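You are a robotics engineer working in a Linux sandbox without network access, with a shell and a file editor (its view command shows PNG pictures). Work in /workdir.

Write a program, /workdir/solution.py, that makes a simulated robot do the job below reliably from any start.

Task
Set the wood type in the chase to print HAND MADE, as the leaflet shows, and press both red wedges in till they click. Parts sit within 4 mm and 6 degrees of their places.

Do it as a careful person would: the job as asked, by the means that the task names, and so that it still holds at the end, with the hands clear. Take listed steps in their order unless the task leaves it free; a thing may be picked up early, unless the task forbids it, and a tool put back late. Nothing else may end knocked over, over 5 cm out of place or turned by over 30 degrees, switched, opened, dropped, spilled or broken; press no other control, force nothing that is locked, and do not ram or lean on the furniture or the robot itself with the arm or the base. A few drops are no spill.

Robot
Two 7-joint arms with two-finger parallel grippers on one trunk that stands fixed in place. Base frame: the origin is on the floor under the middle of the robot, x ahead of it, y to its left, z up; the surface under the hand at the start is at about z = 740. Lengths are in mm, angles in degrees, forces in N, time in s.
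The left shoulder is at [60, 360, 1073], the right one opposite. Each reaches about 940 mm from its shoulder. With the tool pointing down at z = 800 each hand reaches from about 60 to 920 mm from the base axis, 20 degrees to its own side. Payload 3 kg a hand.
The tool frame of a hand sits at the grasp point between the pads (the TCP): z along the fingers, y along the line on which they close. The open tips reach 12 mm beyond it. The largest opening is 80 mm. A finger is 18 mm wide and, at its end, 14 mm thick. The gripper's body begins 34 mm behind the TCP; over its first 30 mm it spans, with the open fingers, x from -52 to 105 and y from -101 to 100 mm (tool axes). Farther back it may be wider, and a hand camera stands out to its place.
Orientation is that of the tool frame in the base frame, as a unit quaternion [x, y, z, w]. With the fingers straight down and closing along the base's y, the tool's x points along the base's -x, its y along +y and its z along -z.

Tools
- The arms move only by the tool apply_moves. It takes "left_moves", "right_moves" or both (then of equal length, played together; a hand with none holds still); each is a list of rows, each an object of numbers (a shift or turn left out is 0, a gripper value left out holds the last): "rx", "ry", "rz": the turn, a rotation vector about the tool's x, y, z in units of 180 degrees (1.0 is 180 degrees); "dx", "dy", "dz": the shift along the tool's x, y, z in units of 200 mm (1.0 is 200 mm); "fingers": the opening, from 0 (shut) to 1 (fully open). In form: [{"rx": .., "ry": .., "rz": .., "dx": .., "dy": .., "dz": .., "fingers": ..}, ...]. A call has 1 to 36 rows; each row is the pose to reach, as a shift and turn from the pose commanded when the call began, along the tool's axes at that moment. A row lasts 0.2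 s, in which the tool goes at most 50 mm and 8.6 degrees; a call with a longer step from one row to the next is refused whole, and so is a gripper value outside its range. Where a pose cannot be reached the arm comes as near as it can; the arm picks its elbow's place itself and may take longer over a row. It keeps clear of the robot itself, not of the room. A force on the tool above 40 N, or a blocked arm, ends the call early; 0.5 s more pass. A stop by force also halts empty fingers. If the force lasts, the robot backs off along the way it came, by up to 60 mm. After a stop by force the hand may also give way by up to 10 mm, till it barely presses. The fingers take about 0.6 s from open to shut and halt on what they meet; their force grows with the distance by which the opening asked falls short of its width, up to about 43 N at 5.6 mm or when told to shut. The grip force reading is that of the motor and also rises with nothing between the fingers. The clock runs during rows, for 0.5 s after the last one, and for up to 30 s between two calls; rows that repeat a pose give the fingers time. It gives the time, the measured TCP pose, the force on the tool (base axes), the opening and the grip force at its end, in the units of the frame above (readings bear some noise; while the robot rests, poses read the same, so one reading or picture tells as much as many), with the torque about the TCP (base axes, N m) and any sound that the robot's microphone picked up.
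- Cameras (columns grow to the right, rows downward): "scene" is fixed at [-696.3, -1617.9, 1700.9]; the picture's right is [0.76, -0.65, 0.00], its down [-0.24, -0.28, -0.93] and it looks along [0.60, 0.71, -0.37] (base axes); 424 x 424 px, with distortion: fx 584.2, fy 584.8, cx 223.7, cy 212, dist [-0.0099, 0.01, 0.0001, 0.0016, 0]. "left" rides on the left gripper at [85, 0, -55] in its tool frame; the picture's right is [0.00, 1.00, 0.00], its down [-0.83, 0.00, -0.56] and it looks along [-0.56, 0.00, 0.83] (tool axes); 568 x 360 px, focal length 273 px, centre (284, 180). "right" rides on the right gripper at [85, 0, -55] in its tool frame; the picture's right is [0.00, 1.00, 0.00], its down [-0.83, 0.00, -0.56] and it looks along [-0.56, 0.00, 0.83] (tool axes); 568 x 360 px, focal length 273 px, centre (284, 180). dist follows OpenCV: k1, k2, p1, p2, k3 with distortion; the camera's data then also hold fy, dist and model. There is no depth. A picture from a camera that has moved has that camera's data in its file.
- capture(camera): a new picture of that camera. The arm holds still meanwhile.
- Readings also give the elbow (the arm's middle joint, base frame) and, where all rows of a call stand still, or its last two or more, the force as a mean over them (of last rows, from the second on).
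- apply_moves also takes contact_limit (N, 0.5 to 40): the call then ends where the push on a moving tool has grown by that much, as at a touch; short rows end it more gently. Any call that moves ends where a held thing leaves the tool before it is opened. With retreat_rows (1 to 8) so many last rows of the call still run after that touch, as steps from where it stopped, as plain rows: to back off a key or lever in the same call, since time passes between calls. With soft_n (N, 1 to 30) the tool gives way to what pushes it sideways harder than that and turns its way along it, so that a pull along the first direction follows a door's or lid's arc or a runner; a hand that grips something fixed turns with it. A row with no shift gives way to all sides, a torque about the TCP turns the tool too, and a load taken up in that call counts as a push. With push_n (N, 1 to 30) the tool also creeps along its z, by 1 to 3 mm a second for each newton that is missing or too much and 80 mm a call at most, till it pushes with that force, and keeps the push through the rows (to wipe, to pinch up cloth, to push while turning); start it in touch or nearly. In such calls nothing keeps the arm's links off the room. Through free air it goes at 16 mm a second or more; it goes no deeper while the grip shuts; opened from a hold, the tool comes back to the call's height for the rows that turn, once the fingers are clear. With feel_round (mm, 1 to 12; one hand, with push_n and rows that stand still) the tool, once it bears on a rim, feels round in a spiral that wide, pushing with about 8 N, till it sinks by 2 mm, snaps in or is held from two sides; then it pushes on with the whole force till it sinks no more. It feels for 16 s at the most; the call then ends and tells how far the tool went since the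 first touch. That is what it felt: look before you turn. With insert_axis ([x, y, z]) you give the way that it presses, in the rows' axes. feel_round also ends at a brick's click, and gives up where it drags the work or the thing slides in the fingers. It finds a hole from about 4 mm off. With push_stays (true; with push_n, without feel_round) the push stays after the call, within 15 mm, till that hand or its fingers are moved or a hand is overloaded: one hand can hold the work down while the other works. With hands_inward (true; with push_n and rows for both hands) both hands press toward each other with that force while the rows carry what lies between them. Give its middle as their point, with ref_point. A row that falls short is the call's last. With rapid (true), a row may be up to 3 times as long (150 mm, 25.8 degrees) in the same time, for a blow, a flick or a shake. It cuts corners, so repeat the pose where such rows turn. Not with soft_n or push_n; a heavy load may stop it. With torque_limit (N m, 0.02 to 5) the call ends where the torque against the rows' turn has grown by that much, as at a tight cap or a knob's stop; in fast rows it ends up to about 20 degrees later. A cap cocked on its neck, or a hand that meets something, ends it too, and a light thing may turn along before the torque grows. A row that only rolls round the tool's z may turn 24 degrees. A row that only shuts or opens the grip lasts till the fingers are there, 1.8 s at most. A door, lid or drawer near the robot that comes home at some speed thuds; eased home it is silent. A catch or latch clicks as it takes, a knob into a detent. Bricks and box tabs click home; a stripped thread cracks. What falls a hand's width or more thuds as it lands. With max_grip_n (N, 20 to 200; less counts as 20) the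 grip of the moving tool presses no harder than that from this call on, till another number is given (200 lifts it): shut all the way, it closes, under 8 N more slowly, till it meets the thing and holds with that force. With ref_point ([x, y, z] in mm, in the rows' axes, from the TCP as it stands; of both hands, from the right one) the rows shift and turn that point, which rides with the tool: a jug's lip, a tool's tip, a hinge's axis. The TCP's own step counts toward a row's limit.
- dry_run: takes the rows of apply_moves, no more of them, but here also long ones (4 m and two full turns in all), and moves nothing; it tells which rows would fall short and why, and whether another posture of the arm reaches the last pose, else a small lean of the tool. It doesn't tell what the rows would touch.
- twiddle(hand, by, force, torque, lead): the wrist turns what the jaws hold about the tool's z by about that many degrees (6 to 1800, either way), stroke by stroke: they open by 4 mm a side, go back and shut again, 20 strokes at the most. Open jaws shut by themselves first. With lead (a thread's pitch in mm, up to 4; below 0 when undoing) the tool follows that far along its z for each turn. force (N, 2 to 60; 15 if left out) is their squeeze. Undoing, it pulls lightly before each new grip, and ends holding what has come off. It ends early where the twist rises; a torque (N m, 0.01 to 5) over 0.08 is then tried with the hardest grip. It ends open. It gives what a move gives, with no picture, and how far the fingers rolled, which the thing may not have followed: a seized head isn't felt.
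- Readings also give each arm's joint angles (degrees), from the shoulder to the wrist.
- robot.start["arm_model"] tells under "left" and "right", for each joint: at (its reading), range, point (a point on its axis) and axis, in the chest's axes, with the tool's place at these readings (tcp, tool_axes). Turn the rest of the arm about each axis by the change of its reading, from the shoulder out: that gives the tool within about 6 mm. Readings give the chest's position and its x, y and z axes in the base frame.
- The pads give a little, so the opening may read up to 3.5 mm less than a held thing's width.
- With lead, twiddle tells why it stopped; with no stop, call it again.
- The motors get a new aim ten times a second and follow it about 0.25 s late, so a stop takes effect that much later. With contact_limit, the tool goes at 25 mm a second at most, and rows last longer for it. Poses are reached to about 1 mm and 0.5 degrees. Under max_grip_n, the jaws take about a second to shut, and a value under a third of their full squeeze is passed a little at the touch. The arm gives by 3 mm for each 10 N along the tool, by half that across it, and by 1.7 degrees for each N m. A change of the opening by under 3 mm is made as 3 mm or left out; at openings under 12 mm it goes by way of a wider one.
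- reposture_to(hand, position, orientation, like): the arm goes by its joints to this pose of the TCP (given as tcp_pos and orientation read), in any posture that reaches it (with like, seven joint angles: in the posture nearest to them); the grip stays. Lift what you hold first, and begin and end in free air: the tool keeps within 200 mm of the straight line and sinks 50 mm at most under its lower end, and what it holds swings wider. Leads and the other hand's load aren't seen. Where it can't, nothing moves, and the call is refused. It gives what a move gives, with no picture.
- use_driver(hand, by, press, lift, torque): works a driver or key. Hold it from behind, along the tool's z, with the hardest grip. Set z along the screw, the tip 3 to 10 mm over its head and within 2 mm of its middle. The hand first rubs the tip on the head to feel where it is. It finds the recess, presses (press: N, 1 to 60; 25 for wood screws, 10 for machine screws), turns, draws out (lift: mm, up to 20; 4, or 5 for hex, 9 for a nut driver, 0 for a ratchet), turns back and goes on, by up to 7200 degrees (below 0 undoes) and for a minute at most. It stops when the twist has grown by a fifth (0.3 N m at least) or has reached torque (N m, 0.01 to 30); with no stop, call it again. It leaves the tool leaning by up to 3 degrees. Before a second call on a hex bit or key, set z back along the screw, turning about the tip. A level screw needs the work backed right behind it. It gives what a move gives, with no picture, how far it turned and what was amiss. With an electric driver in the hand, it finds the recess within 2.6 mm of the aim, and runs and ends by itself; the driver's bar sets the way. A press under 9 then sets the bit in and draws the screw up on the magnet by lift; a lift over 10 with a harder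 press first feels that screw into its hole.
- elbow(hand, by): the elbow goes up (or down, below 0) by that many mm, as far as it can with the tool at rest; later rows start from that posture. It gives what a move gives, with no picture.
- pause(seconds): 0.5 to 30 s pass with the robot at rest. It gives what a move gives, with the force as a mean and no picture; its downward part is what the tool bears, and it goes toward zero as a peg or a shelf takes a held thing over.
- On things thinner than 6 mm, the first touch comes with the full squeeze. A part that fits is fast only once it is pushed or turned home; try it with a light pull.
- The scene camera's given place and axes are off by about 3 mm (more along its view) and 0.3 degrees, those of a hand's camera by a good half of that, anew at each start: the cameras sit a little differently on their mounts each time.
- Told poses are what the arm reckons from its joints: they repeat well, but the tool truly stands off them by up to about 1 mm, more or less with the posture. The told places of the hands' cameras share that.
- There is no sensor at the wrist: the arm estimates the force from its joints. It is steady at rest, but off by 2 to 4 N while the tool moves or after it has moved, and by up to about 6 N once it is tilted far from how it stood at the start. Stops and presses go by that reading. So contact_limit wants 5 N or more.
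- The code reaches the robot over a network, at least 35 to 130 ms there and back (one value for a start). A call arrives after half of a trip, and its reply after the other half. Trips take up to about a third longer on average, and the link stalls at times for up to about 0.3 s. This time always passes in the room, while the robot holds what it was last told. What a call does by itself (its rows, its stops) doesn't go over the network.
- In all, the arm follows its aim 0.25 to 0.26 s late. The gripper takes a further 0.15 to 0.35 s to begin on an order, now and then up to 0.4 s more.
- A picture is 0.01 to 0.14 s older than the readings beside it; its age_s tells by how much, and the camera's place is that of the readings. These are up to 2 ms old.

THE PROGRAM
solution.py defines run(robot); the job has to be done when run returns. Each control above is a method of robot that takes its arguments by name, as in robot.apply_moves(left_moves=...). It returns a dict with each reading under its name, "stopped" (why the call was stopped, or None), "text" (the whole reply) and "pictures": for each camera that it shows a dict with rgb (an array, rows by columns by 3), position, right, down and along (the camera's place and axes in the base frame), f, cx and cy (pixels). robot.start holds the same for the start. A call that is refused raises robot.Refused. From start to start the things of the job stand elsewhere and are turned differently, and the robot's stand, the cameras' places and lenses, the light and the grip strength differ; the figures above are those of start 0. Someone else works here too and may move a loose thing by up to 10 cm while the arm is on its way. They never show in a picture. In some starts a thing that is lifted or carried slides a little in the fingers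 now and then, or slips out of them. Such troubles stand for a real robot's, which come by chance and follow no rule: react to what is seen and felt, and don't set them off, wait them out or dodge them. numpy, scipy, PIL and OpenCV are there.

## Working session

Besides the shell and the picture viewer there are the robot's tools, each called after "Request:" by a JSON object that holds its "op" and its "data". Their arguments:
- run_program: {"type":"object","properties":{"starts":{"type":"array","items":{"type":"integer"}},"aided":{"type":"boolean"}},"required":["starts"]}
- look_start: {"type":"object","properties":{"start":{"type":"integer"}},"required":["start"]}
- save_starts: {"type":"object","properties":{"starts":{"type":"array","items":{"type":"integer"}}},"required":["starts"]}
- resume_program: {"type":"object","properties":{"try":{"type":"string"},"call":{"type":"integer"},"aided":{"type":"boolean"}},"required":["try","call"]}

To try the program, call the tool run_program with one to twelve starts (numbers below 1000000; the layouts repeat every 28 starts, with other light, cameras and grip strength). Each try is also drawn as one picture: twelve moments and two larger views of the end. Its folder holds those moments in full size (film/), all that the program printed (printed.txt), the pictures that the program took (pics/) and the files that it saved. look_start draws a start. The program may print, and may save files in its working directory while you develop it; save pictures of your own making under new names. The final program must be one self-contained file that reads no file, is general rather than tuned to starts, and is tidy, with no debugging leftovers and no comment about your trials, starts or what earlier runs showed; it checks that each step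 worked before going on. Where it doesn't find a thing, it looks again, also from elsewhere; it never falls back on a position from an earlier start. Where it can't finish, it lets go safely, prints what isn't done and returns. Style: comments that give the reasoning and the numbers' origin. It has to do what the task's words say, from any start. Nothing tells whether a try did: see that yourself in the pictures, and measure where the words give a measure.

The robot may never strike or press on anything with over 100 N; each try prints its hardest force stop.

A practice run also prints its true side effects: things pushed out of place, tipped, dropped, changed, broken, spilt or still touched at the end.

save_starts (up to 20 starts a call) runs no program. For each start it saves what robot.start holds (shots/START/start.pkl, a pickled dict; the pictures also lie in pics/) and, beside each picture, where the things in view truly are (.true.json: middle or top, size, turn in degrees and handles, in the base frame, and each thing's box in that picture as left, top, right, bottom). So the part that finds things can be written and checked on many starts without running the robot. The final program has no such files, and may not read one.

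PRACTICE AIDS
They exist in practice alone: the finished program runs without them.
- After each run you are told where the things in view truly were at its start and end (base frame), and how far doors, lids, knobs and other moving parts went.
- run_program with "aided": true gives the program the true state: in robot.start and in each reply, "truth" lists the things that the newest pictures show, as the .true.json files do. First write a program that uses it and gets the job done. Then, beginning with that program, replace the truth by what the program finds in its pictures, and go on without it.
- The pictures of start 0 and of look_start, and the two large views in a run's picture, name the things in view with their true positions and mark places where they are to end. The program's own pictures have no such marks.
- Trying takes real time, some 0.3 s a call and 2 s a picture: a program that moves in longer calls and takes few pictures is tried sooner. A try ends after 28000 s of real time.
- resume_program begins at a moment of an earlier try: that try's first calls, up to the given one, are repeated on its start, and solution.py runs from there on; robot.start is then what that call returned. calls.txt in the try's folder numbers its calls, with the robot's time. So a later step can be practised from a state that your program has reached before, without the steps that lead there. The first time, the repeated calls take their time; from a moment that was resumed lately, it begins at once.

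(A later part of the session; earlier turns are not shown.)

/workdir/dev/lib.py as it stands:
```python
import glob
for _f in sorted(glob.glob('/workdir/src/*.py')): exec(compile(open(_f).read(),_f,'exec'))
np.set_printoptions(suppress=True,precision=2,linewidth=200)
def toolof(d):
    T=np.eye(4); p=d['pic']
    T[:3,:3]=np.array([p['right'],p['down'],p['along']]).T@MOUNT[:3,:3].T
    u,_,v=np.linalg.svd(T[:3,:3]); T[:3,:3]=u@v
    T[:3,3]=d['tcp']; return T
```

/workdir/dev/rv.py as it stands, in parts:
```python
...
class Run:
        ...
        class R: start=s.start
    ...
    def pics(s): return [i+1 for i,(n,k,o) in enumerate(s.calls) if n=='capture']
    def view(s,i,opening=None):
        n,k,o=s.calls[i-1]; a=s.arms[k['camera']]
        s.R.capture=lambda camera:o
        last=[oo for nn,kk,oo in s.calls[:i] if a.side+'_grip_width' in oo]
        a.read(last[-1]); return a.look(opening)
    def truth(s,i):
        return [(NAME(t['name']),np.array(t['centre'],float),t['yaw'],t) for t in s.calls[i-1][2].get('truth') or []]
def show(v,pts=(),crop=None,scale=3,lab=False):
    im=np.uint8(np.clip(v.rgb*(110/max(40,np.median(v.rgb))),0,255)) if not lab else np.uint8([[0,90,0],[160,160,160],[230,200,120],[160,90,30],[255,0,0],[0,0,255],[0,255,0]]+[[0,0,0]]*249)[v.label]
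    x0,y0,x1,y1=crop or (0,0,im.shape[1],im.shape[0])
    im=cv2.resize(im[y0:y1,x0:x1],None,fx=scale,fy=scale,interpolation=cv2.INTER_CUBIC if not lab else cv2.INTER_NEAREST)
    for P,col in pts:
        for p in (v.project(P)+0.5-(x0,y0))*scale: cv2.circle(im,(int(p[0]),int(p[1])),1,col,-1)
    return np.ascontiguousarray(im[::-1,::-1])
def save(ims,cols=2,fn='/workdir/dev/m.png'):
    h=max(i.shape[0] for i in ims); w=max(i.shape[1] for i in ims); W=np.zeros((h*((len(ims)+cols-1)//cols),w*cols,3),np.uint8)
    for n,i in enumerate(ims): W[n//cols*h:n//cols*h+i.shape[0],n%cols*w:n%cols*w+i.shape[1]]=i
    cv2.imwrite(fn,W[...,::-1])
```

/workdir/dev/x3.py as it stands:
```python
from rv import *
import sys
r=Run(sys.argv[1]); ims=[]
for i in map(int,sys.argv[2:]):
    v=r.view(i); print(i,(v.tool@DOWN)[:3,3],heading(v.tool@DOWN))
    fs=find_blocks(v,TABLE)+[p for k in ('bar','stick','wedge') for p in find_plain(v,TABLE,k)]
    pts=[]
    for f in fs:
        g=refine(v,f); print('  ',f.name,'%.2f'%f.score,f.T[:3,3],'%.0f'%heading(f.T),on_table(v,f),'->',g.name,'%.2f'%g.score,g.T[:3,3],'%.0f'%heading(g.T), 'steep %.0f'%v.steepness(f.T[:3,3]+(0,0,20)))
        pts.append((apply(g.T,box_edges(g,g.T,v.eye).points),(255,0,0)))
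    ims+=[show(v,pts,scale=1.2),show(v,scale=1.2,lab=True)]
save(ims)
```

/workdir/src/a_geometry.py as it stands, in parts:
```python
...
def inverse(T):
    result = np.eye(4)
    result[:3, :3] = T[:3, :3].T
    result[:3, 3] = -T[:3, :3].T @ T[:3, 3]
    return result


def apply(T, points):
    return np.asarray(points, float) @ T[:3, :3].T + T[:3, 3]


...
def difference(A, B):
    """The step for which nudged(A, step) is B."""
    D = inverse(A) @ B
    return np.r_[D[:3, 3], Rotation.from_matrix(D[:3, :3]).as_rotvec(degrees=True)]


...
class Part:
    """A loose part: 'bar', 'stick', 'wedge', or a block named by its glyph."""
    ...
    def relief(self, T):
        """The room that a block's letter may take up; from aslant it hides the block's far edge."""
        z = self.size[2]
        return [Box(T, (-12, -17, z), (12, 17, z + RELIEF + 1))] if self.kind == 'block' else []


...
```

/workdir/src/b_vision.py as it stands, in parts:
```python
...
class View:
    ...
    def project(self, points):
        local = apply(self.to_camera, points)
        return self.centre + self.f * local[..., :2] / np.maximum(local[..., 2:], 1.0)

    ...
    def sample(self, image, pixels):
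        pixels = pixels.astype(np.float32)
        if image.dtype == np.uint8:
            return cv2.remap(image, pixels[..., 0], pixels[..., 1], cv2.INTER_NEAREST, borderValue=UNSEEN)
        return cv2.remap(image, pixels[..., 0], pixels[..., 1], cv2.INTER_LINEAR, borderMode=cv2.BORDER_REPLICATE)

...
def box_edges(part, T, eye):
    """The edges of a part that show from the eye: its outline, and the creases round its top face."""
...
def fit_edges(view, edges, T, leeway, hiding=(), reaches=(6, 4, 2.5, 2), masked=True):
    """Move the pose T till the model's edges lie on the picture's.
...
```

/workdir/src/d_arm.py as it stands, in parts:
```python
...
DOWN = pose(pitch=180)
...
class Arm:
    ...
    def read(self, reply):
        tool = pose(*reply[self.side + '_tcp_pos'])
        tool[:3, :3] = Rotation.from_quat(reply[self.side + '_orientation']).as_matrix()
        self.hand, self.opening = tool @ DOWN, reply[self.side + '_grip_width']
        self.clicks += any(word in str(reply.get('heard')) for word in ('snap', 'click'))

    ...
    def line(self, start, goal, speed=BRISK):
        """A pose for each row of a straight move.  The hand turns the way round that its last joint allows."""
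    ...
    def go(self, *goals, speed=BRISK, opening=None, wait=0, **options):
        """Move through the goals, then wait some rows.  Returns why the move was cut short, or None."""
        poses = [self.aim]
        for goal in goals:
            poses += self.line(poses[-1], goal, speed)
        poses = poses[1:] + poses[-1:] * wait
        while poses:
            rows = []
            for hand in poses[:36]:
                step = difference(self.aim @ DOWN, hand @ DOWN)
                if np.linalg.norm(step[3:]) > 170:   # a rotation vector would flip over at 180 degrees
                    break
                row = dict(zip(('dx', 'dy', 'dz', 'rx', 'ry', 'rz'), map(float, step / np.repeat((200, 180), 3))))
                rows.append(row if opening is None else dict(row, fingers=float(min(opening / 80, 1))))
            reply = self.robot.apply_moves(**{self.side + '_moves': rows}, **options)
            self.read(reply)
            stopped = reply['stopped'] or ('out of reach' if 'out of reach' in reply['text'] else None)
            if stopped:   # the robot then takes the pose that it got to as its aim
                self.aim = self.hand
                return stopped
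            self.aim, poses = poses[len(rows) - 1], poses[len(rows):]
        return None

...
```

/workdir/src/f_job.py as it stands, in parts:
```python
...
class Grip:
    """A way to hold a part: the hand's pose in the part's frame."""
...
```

```bash
cd /workdir; tail -22 runs/014_start0/log.txt | sed 's/h 48.*stick/.../' | cut -c1-220; echo; grep -B3 -A4 -m1 'TROUBLE bar' runs/014_start1/log.txt | cut -c1-150; echo;  grep -A24 '== bar' runs/014_start4/log.txt | cut -c1-250; echo; grep -h -B4 -A3 'TROUBLE E\|TROUBLE stick' runs/014_start1/log.txt runs/014_start9/log.txt | cut -c1-150
```

```text
   #269 t400 r swing [574.4, -281.4, 849.9] j [23, 18, -14, 133, 9, 30, -27] 
   #270 t402 r n6 [778.5, -249.8, 819.1] F [0.8, 0.1, 0.5] w 79.8 j [16, 50, -10, 81, 10, 50, -26]  
   #271 pic [589.0, -19.0] -94.0 ... 71,1,14 y-90; wedge -48,-57,16 y1
   #272 t405 r n5 [778.9, -248.4, 786.9] F [-0.3, 0.5, -0.6] w 43.7 j [16, 54, -9, 80, 10, 47, -26]  
   #273 t406 r n5 [778.8, -248.8, 764.0] F [0.7, -0.4, 0.8] w 43.7 j [16, 56, -9, 78, 10, 46, -26]  
   #274 t408 r n3 [778.8, -248.8, 764.0] F [0.7, -0.3, 0.6] w 29.1 j [16, 56, -9, 78, 10, 46, -26]  
   #275 t409 r n2 [778.7, -249.2, 799.6] F [0.1, -0.4, -2.4] w 29.1 j [17, 52, -11, 80, 11, 48, -26]  
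   #276 t413 r n15 [525.5, -45.8, 800.7] F [-1.2, -0.8, -0.2] w 29.1 j [51, 30, -16, 124, 16, 28, 26]  
   #277 pic [589.0, -19.0] -94.0 ... 71,1,14 y-90; wedge 31,-60,47 y1; wedge -48,-57,16 y1
hold wedge [ 0.    3.74 -2.25  1.05  0.01 -0.01] 0.51 [532.31 -46.13 773.79]
   #278 t414 r n4 [522.3, -46.5, 783.4] F [0.8, -0.4, -1.3] w 29.1 j [50, 32, -14, 123, 17, 28, 25]  
   #279 t415 r n2 [524.3, -46.9, 783.4] F [0.4, 0.3, -0.5] w 29.1 j [50, 32, -14, 123, 17, 28, 25]  
   #280 t416 r n2 [524.7, -46.9, 779.0] F [-1.0, -1.2, 3.1] w 29.1 j [49, 33, -14, 122, 18, 27, 25]  
seat wedge drop 5.5 [-0.3 -0.   1.8] chase 0.79 [588.11 -19.26 740.04] -93.6
   #281 t418 r n6 [525.2, -46.6, 778.9] F [-5.9, -3.8, 21.1] w 29.1 j [49, 33, -14, 122, 18, 27, 25]  
   #282 t420 r n6 [527.1, -46.5, 777.6] F [-3.6, -6.6, 29.2] w 29.1 j [49, 33, -14, 122, 18, 27, 25]  
pressed False
   #283 t422 r n3 [527.0, -46.4, 777.6] F [-0.7, -0.4, -0.2] w 35.0 j [49, 33, -14, 122, 18, 27, 25]  
   #284 t423 r n3 [524.3, -46.8, 833.5] F [0.6, 0.5, -0.2] w 35.0 j [51, 25, -16, 124, 14, 33, 28]  
   #285 pic [589.0, -19.0] -94.0 ... 71,1,14 y-90; wedge 31,-57,22 y0; wedge -48,-57,16 y1
   #286 t424 r n1 [491.1, -69.1, 849.5] F [-1.3, -0.7, 0.3] w 35.0 j [53, 18, -18, 133, 12, 30, 29]  
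   #287 t427 r swing [339.6, -440.4, 1099.6] j [-15, -50, -1, 157, 0, 73, -16] 

   #281 t400 l swing [579.0, 393.9, 849.9] j [-20, 18, 15, 134, -9, 30, -120] 
   #282 t402 l n4 [675.9, 399.7, 819.0] F [0.8, 0.5, -0.2] w 79.9 j [-16, 34, 13, 112, -12, 36, -118]  
   #283 pic [577.0, -14.0] -91.0 h 48,46,17 y0; a -7,-29,17 y0; n -8,46,17 y0; d -36,46,17 y0; leaf 49,-30,17 y0; leaf -64,46,17 y0; m 21,-31,17 y0; a
TROUBLE bar it is no longer where it was
   #284 t403 l n1 [676.4, 400.6, 820.2] F [0.4, 0.4, -0.9] w 79.9 j [-17, 34, 13, 112, -12, 36, -118]  
   #285 t404 l n3 [578.4, 393.7, 850.3] F [0.2, 0.0, -0.1] w 79.9 j [-20, 18, 16, 134, -10, 29, -120]  
   #286 t407 l swing [578.8, 392.6, 940.1] j [-6, 6, 3, 132, 0, 42, -3] 
   #287 t409 l n4 [696.0, 400.0, 939.6] F [-1.3, -1.3, -0.3] w 79.9 j [-3, 35, 0, 86, -1, 79, -3]  

== bar left [767.93  33.36] cost 0 None
   #120 t188 l n3 [459.6, 27.1, 849.3] F [-0.7, -0.4, 0.8] w 45.1 j [-5, 24, 43, 132, -30, 34, -160]  
   #121 t190 l swing [532.0, 141.6, 849.6] j [21, 17, 4, 133, -2, 30, -169] 
   #122 t192 l n7 [767.6, 33.4, 818.5] F [-0.4, -0.7, 0.5] w 80.0 j [23, 63, 4, 57, -4, 61, -169]  
   #123 pic [511.0, 44.0] 138.0 h 48,44,17 y1; n -8,43,17 y1; leaf -65,44,17 y1; a 20,45,17 y1; d -37,44,17 y1; stick 72,1,14 y-90
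   #124 t194 l n5 [768.9, 34.2, 785.4] F [1.0, 0.4, 1.6] w 30.1 j [23, 66, 4, 56, -4, 58, -168]  
   #125 t195 l n5 [769.1, 34.0, 764.3] F [0.6, -0.1, 2.1] w 30.1 j [23, 69, 4, 54, -4, 57, -168]  
   #126 t197 l n3 [769.0, 34.1, 764.3] F [0.7, -0.1, 2.3] w 15.1 j [23, 69, 4, 54, -4, 57, -168]  
   #127 t198 l n2 [768.9, 34.4, 800.1] F [-0.2, -1.4, 0.3] w 15.1 j [22, 65, 4, 56, -4, 59, -168]  
   #128 t201 l n12 [512.3, 27.8, 800.3] F [1.0, -0.9, 0.8] w 15.1 j [26, 29, 10, 124, -10, 28, -178]  
   #129 pic [511.0, 44.0] 138.0 h 48,44,17 y1; n -8,43,17 y1; leaf -65,44,17 y1; a 20,45,17 y1; d -37,44,17 y1; bar -10,11,45 y0; stick 72,1,14 y-90
hold bar [-1.17  0.02 -0.53 -0.   -0.05 -0.03] 0.83 [513.36  26.67 775.09]
   #130 t202 l n4 [510.6, 28.6, 783.3] F [-0.7, -0.9, 0.4] w 15.1 j [26, 31, 9, 124, -11, 26, -178]  
   #131 t203 l n3 [504.9, 25.1, 784.8] F [7.0, 0.0, 2.0] w 15.1 j [27, 31, 9, 125, -11, 25, -176]  
   #132 t204 l n1 [505.6, 24.9, 783.2] F [2.8, 1.9, 4.0] w 15.1 j [27, 31, 9, 124, -11, 25, -177]  
seat bar drop 11.0 [ 4.4 -0.2  1.1] chase 0.93 [510.36  43.09 740.66] 138.5
   #133 t205 l n1 [503.3, 25.0, 802.2] F [-0.1, 0.0, -0.5] w 15.1 j [26, 28, 10, 125, -11, 27, -177]  
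   #134 t206 l n2 [510.7, 27.3, 801.0] F [-1.9, -0.5, -0.9] w 15.1 j [25, 29, 10, 124, -11, 28, -178]  
   #135 pic [511.0, 44.0] 138.0 h 46,46,17 y1; n -10,46,17 y0; leaf -66,45,17 y0; a 18,46,17 y1; d -38,45,17 y0; bar -10,13,46 y0; stick 72,1,14 y-90
hold bar [-1.13 -0.01 -0.79  0.   -0.06  0.01] 0.81 [511.77  26.41 775.6 ]
   #136 t207 l n4 [510.9, 29.1, 782.5] F [0.1, -1.1, 0.3] w 15.1 j [27, 31, 8, 124, -10, 25, -178]  
   #137 t208 l n3 [504.9, 24.9, 784.3] F [6.6, 0.1, 1.6] w 15.1 j [28, 31, 8, 125, -10, 25, -177]  
   #138 t209 l n1 [505.6, 24.7, 782.1] F [2.9, -1.4, 1.6] w 15.1 j [28, 31, 8, 124, -10, 25, -177]  
seat bar drop 11.0 [ 3.9 -0.9  0.7] chase 0.99 [510.29  43.48 739.89] 138.5
   #139 t210 l n1 [503.7, 25.9, 801.3] F [-0.2, -1.4, -0.7] w 15.1 j [27, 28, 10, 125, -10, 27, -178]  

   #259 t370 l n5 [578.4, 231.0, 762.7] F [-0.2, -1.4, -0.9] w 54.0 j [25, 32, -9, 128, 14, 21, 94]  
   #260 t371 l n3 [578.0, 231.2, 762.6] F [-0.6, -1.2, -0.6] w 39.4 j [25, 32, -9, 128, 14, 21, 94]  
   #261 t372 l n2 [577.8, 231.7, 798.8] F [-0.8, -0.9, -0.3] w 39.4 j [26, 26, -11, 130, 12, 25, 95]  
   #262 t375 l n21 [561.6, 130.4, 798.6] F [0.2, -1.3, 0.1] w 6.8 j [14, 28, 9, 126, -9, 27, 18] stopped in row 14 (left hand): the held thing left th
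TROUBLE E stopped in row 14 (left hand): the held thing left the tool; the commanded pose is now the measured one
   #263 t376 l n1 [561.4, 130.9, 820.2] F [-1.3, -0.1, -1.3] w 0.0 j [14, 25, 10, 126, -8, 29, 17]  
   #264 t377 l n4 [581.1, 129.8, 940.6] F [-0.3, 0.0, -0.8] w 79.4 j [11, 22, 12, 106, 3, 69, 21]  
   #265 pic [577.0, -14.0] -91.0 h 48,46,17 y0; a -7,-29,17 y0; n -8,46,17 y0; d -36,46,17 y0; leaf 49,-30,17 y0; leaf -64,46,17 y0; m 21,-31,17 y0; a
--
   #27 t48 r n5 [662.3, -231.6, 762.6] F [-0.5, 0.0, -0.8] w 31.5 j [2, 40, 10, 110, -12, 31, -100]  
   #28 t49 r n3 [662.3, -231.6, 762.5] F [-0.5, 0.0, -0.8] w 17.3 j [2, 40, 10, 110, -12, 31, -100]  
   #29 t50 r n2 [661.5, -231.6, 797.9] F [1.1, -0.6, -1.0] w 17.3 j [1, 36, 11, 112, -11, 34, -101]  
   #30 t51 r n17 [617.4, -156.5, 798.5] F [-0.8, 0.3, -0.5] w 0.0 j [7, 34, 13, 117, -14, 31, -98] stopped in row 4 (right hand): the held thing left 
TROUBLE stick stopped in row 4 (right hand): the held thing left the tool; the commanded pose is now the measured one
   #31 t52 r n1 [617.1, -156.2, 819.9] F [0.4, 0.2, -2.2] w 0.0 j [6, 31, 14, 117, -13, 33, -99]  
   #32 t53 r n2 [548.8, -182.2, 849.6] F [1.7, -0.4, -0.6] w 0.0 j [2, 18, 17, 134, -10, 30, -100]  
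   #33 t56 r swing [550.6, -187.5, 939.6] j [16, 6, 4, 132, -1, 42, 20] 
```

```bash
cd /workdir; grep -A40 '== bar' runs/014_start4/log.txt | tail -16 | cut -c1-250; cd dev; python3 x3.py 014_start1 283; cp m.png m1.png; cat > x1.py <<'E'
from rv import *
import glob
ims=[]
for run in ['014_start0','014_start2','014_start3','014_start9']:
  r=Run(run)
  for i in r.pics():
    t=[t for t in r.truth(i) if t[0]=='wedge' and t[1][2]>780]
    if not t: continue
    v=r.view(i,30); p=Part('wedge',np.eye(4))
    g=min((Grip(p,True,turn,0,0,0) for turn in (90,270)),key=lambda g:np.linalg.norm((v.tool@DOWN@inverse(g.T))[:2,3]-t[0][1][:2])); T0=v.tool@DOWN@inverse(g.T)
    T,s,sp=fit_edges(v,box_edges(p,T0,v.eye),T0,(.3,3,3,4,.3,.3),p.relief(T0),reaches=(12,8,4,2.5))
    print(run,i,difference(T0,T),'%.2f'%s,apply(inverse(T0),t[0][1]-(0,0,10.5)))
    ims.append(show(v,[(apply(T,box_edges(p,T0,v.eye).points),(0,255,255))],(225,220,345,340),2.8))
save(ims,4)
E
python3 x1.py
```

```text
   #140 t211 l n2 [511.2, 27.9, 800.2] F [-1.9, -1.1, -0.5] w 15.1 j [26, 29, 10, 124, -10, 27, -178]  
   #141 pic [510.0, 44.0] 138.0 h 46,46,17 y0; n -10,46,17 y0; leaf -66,45,17 y0; a 18,46,17 y0; d -38,45,17 y0; bar -10,11,46 y0; stick 69,1,14 y-90
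hold bar [ 2.68 -0.01 -0.76 -0.01 -0.2   0.02] 0.99 [509.36  29.73 775.1 ]
   #142 t212 l n4 [512.6, 26.1, 783.2] F [-0.5, -0.7, 1.7] w 15.1 j [26, 32, 9, 123, -11, 26, -178]  
   #143 t214 l n3 [505.7, 24.1, 783.2] F [5.4, 4.1, 0.8] w 15.1 j [27, 31, 9, 124, -11, 25, -176]  
   #144 t214 l n1 [506.1, 24.1, 782.3] F [1.6, 2.5, 1.1] w 15.1 j [27, 31, 9, 124, -11, 25, -176]  
seat bar drop 11.0 [2.4 1.7 0.3] chase 0.94 [509.97  43.13 740.78] 138.5
   #145 t216 l n3 [504.9, 23.6, 782.2] F [-0.5, -0.5, -0.2] w 21.1 j [27, 31, 9, 124, -11, 25, -176]  
   #146 t217 l n3 [504.7, 24.2, 851.5] F [0.3, -0.3, 0.5] w 21.1 j [24, 22, 12, 126, -9, 33, -178]  
   #147 pic [510.0, 44.0] 138.0 h 46,46,17 y0; n -10,46,17 y0; leaf -66,45,17 y0; a 18,46,17 y0; d -38,45,17 y0; bar -9,8,14 y0; stick 71,1,14 y-90
== leaf left [785.47 390.51] cost 0 None
   #148 t218 l n1 [474.9, 46.4, 852.4] F [0.4, -1.4, 1.1] w 21.1 j [25, 17, 11, 134, -7, 30, -180]  
   #149 t224 l swing [580.1, 381.6, 850.2] j [13, 18, -14, 134, 9, 29, 20] 
   #150 t225 l n6 [785.5, 390.3, 817.5] F [-0.4, -0.6, 0.6] w 79.8 j [6, 50, -11, 81, 11, 50, 21]  
   #151 pic [510.0, 44.0] 138.0 h 46,46,17 y0; n -10,46,17 y0; leaf -66,45,17 y0; a 18,46,17 y0; d -38,45,17 y0; bar -9,8,14 y0; stick 71,1,14 y-90
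   #152 t227 l n5 [785.6, 390.5, 784.4] F [0.9, 0.9, 0.2] w 53.9 j [6, 54, -10, 80, 11, 47, 21]  
283 [675.96 399.7  818.91] -122.8833275893525
014_start0 260 [ 0.02  1.03 -0.28 -0.25 -0.    0.01] 0.69 [-0.03 -0.63  0.43]
014_start0 277 [ 0.    3.74 -2.25  1.05  0.01 -0.01] 0.51 [ 0.18 -1.57  0.46]
014_start2 256 [ 0.03  1.01 -0.05 -0.35  0.01  0.  ] 0.71 [ 0.56 -0.08  1.1 ]
014_start2 274 [ 0.    1.76 -3.13 -1.9  -0.01  0.01] 0.57 [ 0.18 -2.83 -0.15]
014_start3 295 [ 0.01  1.3  -0.05 -0.6   0.01 -0.01] 0.67 [-0.1   1.46  0.52]
014_start3 312 [ 0.02  0.7  -0.26 -0.4   0.    0.  ] 0.70 [-0.48  0.4   0.23]
014_start9 254 [ 0.    1.11  0.18 -0.33  0.02 -0.02] 0.62 [0.24 0.53 0.74]
014_start9 273 [-0.02  0.38 -0.81 -0.8   0.01 -0.01] 0.72 [ 0.04 -1.73  0.69]
```

View /workdir/dev/m.png

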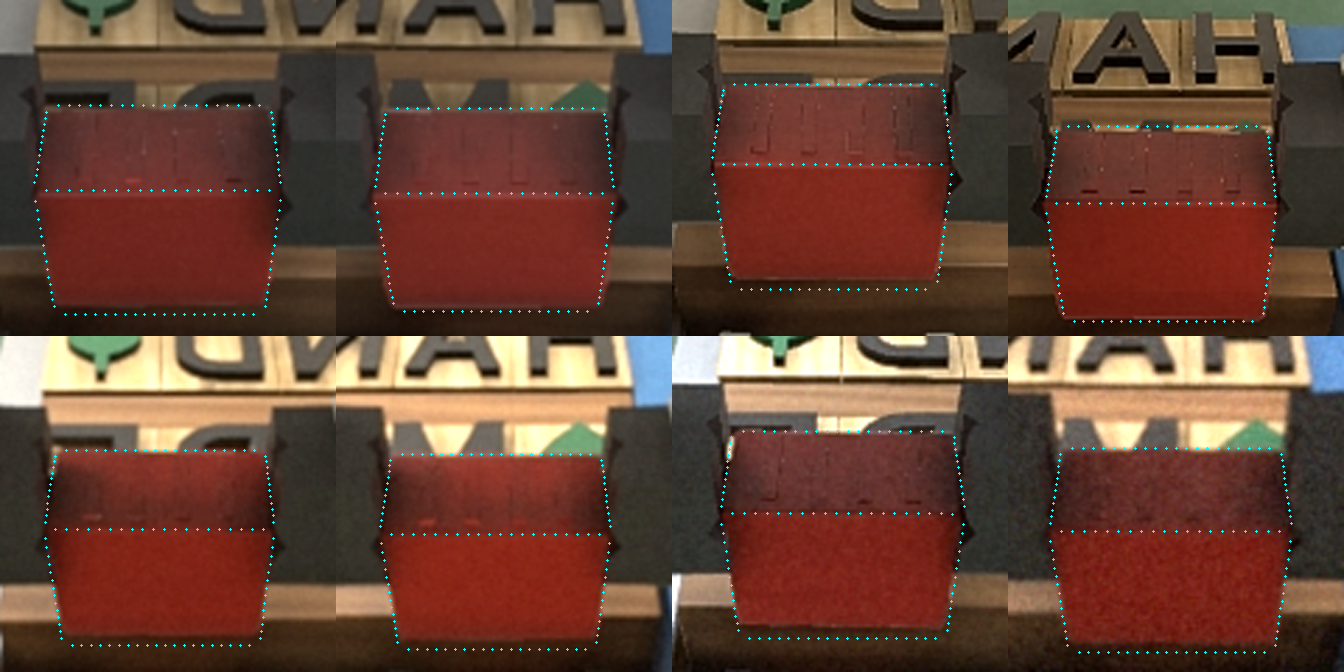

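View /workdir/dev/m1.png

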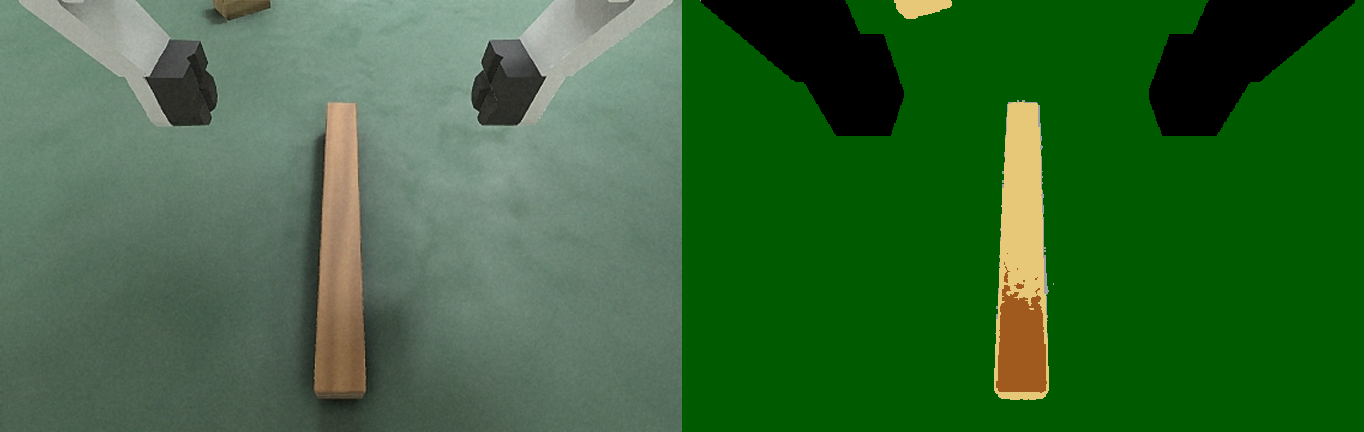

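```bash
cd /workdir/dev; cat > x1.py <<'E'
from rv import *
r=Run('014_start4'); ims=[]
for i in (129,141):
    t=[t for t in r.truth(i) if t[0]=='bar' and t[1][2]>780]
    v=r.view(i,16); p=Part('bar',np.eye(4)); g=Grip(p,True,0,0,0,0); T0=v.tool@DOWN@inverse(g.T)
    T,s,sp=fit_edges(v,box_edges(p,T0,v.eye),T0,(3,.3,3,.3,4,.3),p.relief(T0),reaches=(12,8,4,2.5))
    print(i,difference(T0,T),'%.2f'%s,apply(inverse(T0),t[0][1]-(0,0,9.5)))
    ims.append(show(v,[(apply(T,box_edges(p,T0,v.eye).points),(0,255,255))],(200,0,370,360),2.4))
ims.append(show(r.view(147),[],(150,0,420,360),2.4)); print([t[3] for t in r.truth(147) if t[0]=='bar'])
cv2.imwrite('m.png',np.hstack(ims)[...,::-1])
E
python3 x1.py
```

```text
129 [-1.17  0.02 -0.53 -0.   -0.05 -0.03] 0.83 [ 2.14 -0.16 -0.11]
141 [ 2.68 -0.01 -0.76 -0.01 -0.2   0.02] 0.99 [1.71 0.11 0.65]
[{'name': 'spacing bar', 'centre': [511.0, 32.0, 754.0], 'size': [140.0, 16.0, 19.0], 'yaw': -42.0, 'tilt': 0, 'foot_top_z': [745.0, 764.0]}]
```

View /workdir/dev/m.png

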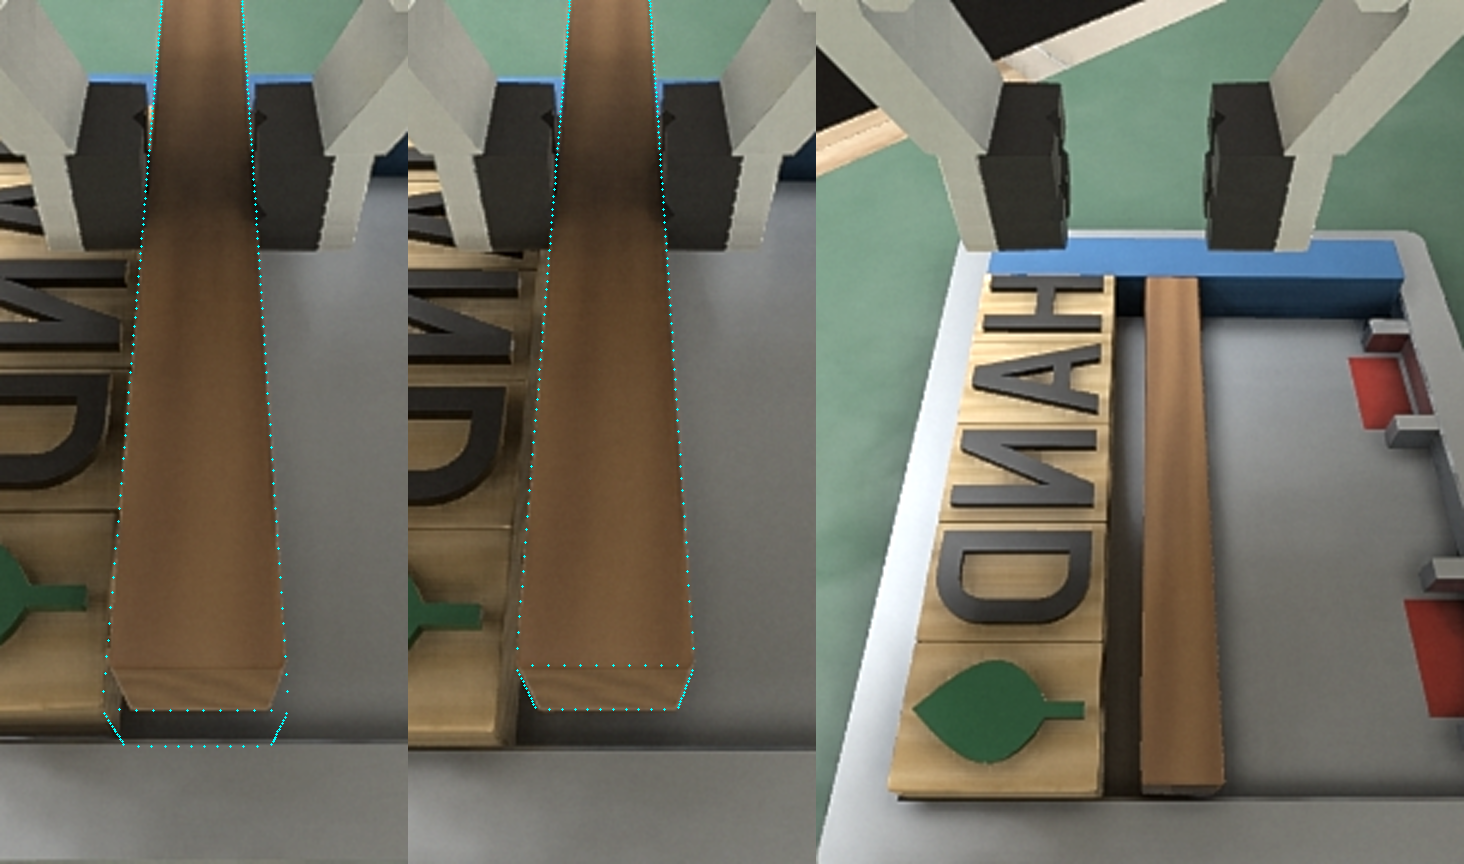

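```bash
cd /workdir/dev; cat > x2.py <<'E'
from rv import *
def edge(v,P0,P1,n,rng=4):
    out=[]
    for s in np.linspace(0.15,0.85,9):
        P=np.array(P0)*(1-s)+np.array(P1)*s; p=v.project(P); nn=v.project(P+np.array(n))-p; k=np.linalg.norm(nn); nn/=k
        o=np.arange(-rng,rng+.01,.1); line=p+o[:,None]*nn
        pr=v.sample(v.channels,line[None])[0]; g=np.linalg.norm(pr[10:]-pr[:-10],axis=1); j=g.argmax(); w=np.maximum(g-0.6*g[j],0)*(abs(np.arange(len(g))-j)<15)
        out.append((w@o[5:-5])/w.sum()/k)
    return np.median(out)
for run in ['014_start0','014_start2','014_start3','014_start9']:
  r=Run(run)
  for i in r.pics():
    t=[t for t in r.truth(i) if t[0]=='wedge' and t[1][2]>780]
    if not t: continue
    v=r.view(i,30); H=v.tool@DOWN; side=r.calls[i-1][1]['camera']
    j=max(j for j in range(i) if r.calls[j][0]=='apply_moves' and r.calls[j][1].get(side+'_moves',[{}])[0].get('fingers')==0)
    zg=r.calls[j][2][side+'_tcp_pos'][2]-740; x0=apply(inverse(H),t[0][1])[0]
    A=lambda x,y,z: apply(H,(x+x0,y,z-zg)); R=lambda *d:H[:3,:3]@d
    print(i,'zg %.1f x0 %.1f'%(zg,x0),'top front(z) %.2f'%edge(v,A(-9,-15,20),A(-9,15,20),R(0,0,1),7),'far %.2f'%edge(v,A(9,-15,20),A(9,15,20),R(0,0,1),7),'bottom(z) %.2f'%edge(v,A(-9,-15,0),A(-9,15,0),R(0,0,1),8),
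      'w hi %.2f'%(edge(v,A(-9,-15,13),A(-9,-15,19),R(0,-1,0))+edge(v,A(-9,15,13),A(-9,15,19),R(0,1,0))),
      'w mid %.2f'%(edge(v,A(-9,-15,5),A(-9,-15,9),R(0,-1,0))+edge(v,A(-9,15,5),A(-9,15,9),R(0,1,0))),
      'w lo %.2f'%(edge(v,A(-9,-15,1),A(-9,-15,3),R(0,-1,0))+edge(v,A(-9,15,1),A(-9,15,3),R(0,1,0))))
r=Run('014_start2'); ims=[]
for i in r.pics():
    for t in r.truth(i):
        if t[0]=='wedge' and t[1][2]<752:
            v=r.view(i); d=np.linalg.norm(v.eye-t[1]); p=v.project(t[1]).astype(int)
            if d<190 and 40<p[0]<528 and 40<p[1]<320: ims.append(show(v,[],(p[0]-40,p[1]-40,p[0]+40,p[1]+40),4))
save(ims[:8],4)
E
python3 x2.py
```

```text
260 zg 24.3 x0 2.4 top front(z) 1.47 far 1.28 bottom(z) 2.89 w hi -1.11 w mid -0.38 w lo -1.05
277 zg 24.0 x0 1.4 top front(z) 1.84 far 1.28 bottom(z) 3.09 w hi -1.26 w mid -0.50 w lo -1.50
256 zg 23.9 x0 2.9 top front(z) 1.15 far 0.99 bottom(z) 2.31 w hi -1.13 w mid -0.48 w lo 0.67
274 zg 25.2 x0 1.1 top front(z) 2.47 far 0.25 bottom(z) 2.13 w hi -1.19 w mid -0.32 w lo -1.39
295 zg 24.4 x0 4.5 top front(z) 0.95 far 0.89 bottom(z) 1.84 w hi -0.40 w mid -0.44 w lo -0.56
312 zg 24.2 x0 3.4 top front(z) 0.93 far 0.54 bottom(z) 1.90 w hi -0.65 w mid -0.45 w lo -0.63
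254 zg 24.0 x0 3.5 top front(z) 1.35 far 1.10 bottom(z) 2.49 w hi -1.06 w mid -0.79 w lo -1.37
273 zg 24.4 x0 1.3 top front(z) 2.06 far 1.41 bottom(z) 3.36 w hi -1.27 w mid -0.61 w lo -0.65
```

View /workdir/dev/m.png

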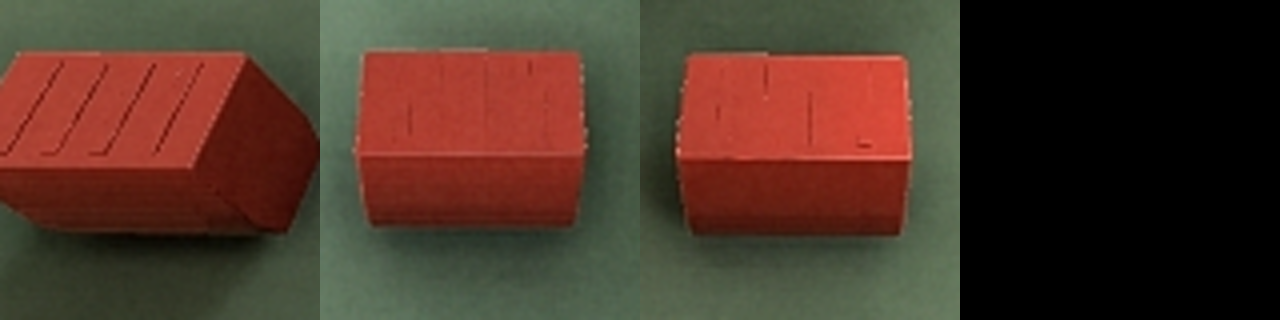

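```bash
cd /workdir; for r in runs/014_start*; do echo == $r; grep '^hold' $r/log.txt | python3 -c "
import sys,re
o=[]
for l in sys.stdin:
    n=l.split()[1]; v=[float(x) for x in re.findall(r'-?\d+\.\d*',l)]
    o.append('%s %.1f,%.1f,%.0f(%.2f)'%(n,v[0] if n!='wedge' else v[1],v[2],v[4] if n!='wedge' else v[3],v[6]))
print('; '.join(o))"; grep '^seat' $r/log.txt | python3 -c "
import sys,re
o=[]
for l in sys.stdin:
    n=l.split()[1]; v=[float(x) for x in re.findall(r'-?\d+\.\d*',l)]
    o.append('%s %.1f,%.1f(%.2f)'%(n,(v[1]**2+v[2]**2)**.5,v[3],v[4]))
print('   ','; '.join(o))"; done
```

```text
== runs/014_start0
stick 0.6,-0.5,-0(1.00); H -0.1,-0.2,1(0.97); A 0.1,-0.3,0(0.97); N 0.2,-0.1,0(0.99); D 0.0,-0.6,1(1.00); leaf -0.3,-0.6,1(0.97); bar 0.2,-0.8,-0(0.93); leaf -0.2,0.2,0(0.90); M 1.1,-0.6,-6(0.97); A 0.0,-0.0,1(0.87); D -0.2,-0.3,1(1.00); E -0.2,-0.1,1(1.00); bar 0.3,0.2,-0(0.97); wedge 1.0,-0.3,-0(0.69); wedge 3.7,-2.2,1(0.51)
    stick 0.9,0.7(0.84); H 0.9,-0.0(0.71); A 0.5,-0.2(0.76); N 1.0,-0.0(0.84); D 0.7,-0.1(0.73); leaf 0.3,1.0(0.84); bar 1.6,0.8(0.72); leaf 1.9,0.7(0.91); M 2.9,1.8(0.84); A 0.4,-0.1(0.86); D 1.8,1.4(0.79); E 0.7,0.1(0.86); bar 1.3,-0.7(0.98); wedge 0.6,0.8(0.74); wedge 0.3,1.8(0.79)
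== runs/014_start1
stick 0.1,-1.0,-0(0.99); H -0.2,-0.1,1(1.00); A 0.1,-0.0,1(0.99); N -2.6,-0.3,7(0.73); D -0.6,-0.6,0(1.00); leaf 0.8,0.3,1(1.00); bar 0.6,0.5,0(0.93); leaf 0.6,0.0,2(0.94); M -0.8,-0.3,6(0.98); A -0.8,-0.2,1(1.00); D 0.3,0.3,1(0.99); E 0.4,-0.1,1(0.99)
    stick 0.3,0.6(0.86); H 3.2,1.2(0.85); A 0.3,-0.2(0.61); N 3.7,2.1(0.64); D 1.0,0.2(0.83); leaf 0.4,-0.2(0.74); bar 1.9,-0.3(0.66); leaf 0.6,-0.2(0.93); M 1.4,0.5(0.64); A 1.3,1.3(0.95); D 0.4,0.0(0.93); E 0.8,-0.1(0.87)
== runs/014_start2
stick 0.5,-0.0,0(1.00); H -2.1,-0.1,8(0.92); A -1.0,0.3,1(1.00); N -0.1,-0.0,-0(0.93); D -0.2,-0.1,0(0.97); leaf 0.1,0.1,0(0.88); bar -0.6,-0.3,0(0.99); leaf 0.5,0.2,0(0.91); M -0.6,-0.3,5(0.99); A 0.3,-0.5,0(1.00); D 0.2,-0.7,0(1.00); E 0.1,-0.2,1(0.97); bar 0.5,-0.5,0(0.94); wedge 1.0,-0.1,-0(0.71); wedge 0.5,-0.9,-1(0.69)
    stick 0.7,-0.1(0.83); H 1.8,0.2(0.72); A 2.8,0.1(0.78); N 0.5,-0.5(0.72); D 0.4,-0.0(0.73); leaf 0.5,0.1(0.72); bar 1.7,0.4(0.69); leaf 1.9,-0.2(0.90); M 1.1,0.1(0.88); A 0.2,-0.1(0.98); D 0.2,-0.2(0.97); E 0.6,-0.5(0.84); bar 2.1,-0.5(0.92); wedge 0.5,0.4(0.83); wedge 0.5,-0.5(0.94)
== runs/014_start3
stick 0.9,-1.0,-0(0.99); H 0.5,0.1,-2(0.99); A -0.8,0.3,-1(0.99); N 2.5,-1.8,-7(0.84); D 0.5,0.1,-0(1.00); leaf -0.9,0.1,1(0.94); bar 0.5,-0.8,-0(1.00); leaf -0.4,0.5,-1(1.00); M 0.3,0.4,1(1.00); A 0.1,0.1,-1(1.00); D 0.7,0.1,1(1.00); E -0.4,-0.3,-1(0.97); bar 0.3,0.2,-0(0.95); wedge 1.3,-0.1,-1(0.67); wedge 0.7,-0.3,-0(0.70)
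    stick 0.8,0.4(0.79); H 2.9,1.1(0.85); A 1.3,0.2(0.82); N 2.9,2.2(0.79); D 0.9,0.1(0.84); leaf 0.5,0.4(0.75); bar 2.2,0.4(0.77); leaf 2.3,0.5(0.88); M 0.8,-0.1(0.83); A 0.5,-0.0(0.69); D 0.7,0.3(0.91); E 0.6,0.2(0.88); bar 1.8,0.5(0.99); wedge 0.4,0.6(0.74); wedge 0.2,0.4(0.82)
== runs/014_start4
stick 0.7,-0.1,-0(1.00); H 0.1,-0.3,1(0.99); A 0.1,-0.3,0(1.00); N -2.3,-1.0,7(0.76); D -0.6,-3.2,0(0.52); leaf -0.1,-0.1,1(1.00); bar -1.2,-0.5,-0(0.83); bar -1.1,-0.8,-0(0.81); bar 2.7,-0.8,-0(0.99); leaf -0.1,-0.5,-1(0.99); leaf -0.1,-0.4,-1(0.99); leaf -0.1,-0.4,-1(0.99)
    stick 1.1,0.5(0.68); H 1.0,-0.0(0.67); A 1.9,1.0(0.80); N 2.4,2.7(0.87); D 1.0,1.9(0.97); leaf 0.5,0.1(0.84); bar 4.4,1.1(0.93); bar 4.0,0.7(0.99); bar 2.9,0.3(0.94); leaf 1.4,7.8(0.89); leaf 0.9,7.2(0.92); leaf 0.7,7.0(0.85)
== runs/014_start9
stick 0.4,-0.8,-0(0.97); H 1.0,0.3,1(0.99); A 1.0,-0.2,0(0.96); N -0.0,-0.1,1(0.99); D -1.3,-0.3,-1(0.97); leaf -0.4,0.1,-0(0.90); bar -0.1,-1.7,-1(0.93); leaf 0.6,0.4,0(1.00); M 1.0,-0.2,1(0.97); A 0.3,0.1,-1(0.97); D 0.8,0.0,1(0.97); E -0.8,0.5,-1(0.91); bar 0.6,-0.5,-0(0.91); wedge 1.1,0.2,-0(0.62); wedge 0.4,-0.8,-1(0.72)
    stick 1.1,-0.1(0.84); H 1.3,0.3(0.94); A 0.9,0.5(0.53); N 0.8,0.4(1.00); D 2.1,0.1(0.91); leaf 0.8,0.9(0.55); bar 2.8,1.6(0.90); leaf 1.3,0.6(0.86); M 1.1,-0.0(0.85); A 0.0,-0.3(0.95); D 0.7,0.2(0.93); E 2.5,0.9(0.83); bar 1.0,0.3(0.93); wedge 0.4,0.5(0.83); wedge 0.4,-0.3(0.88)
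```

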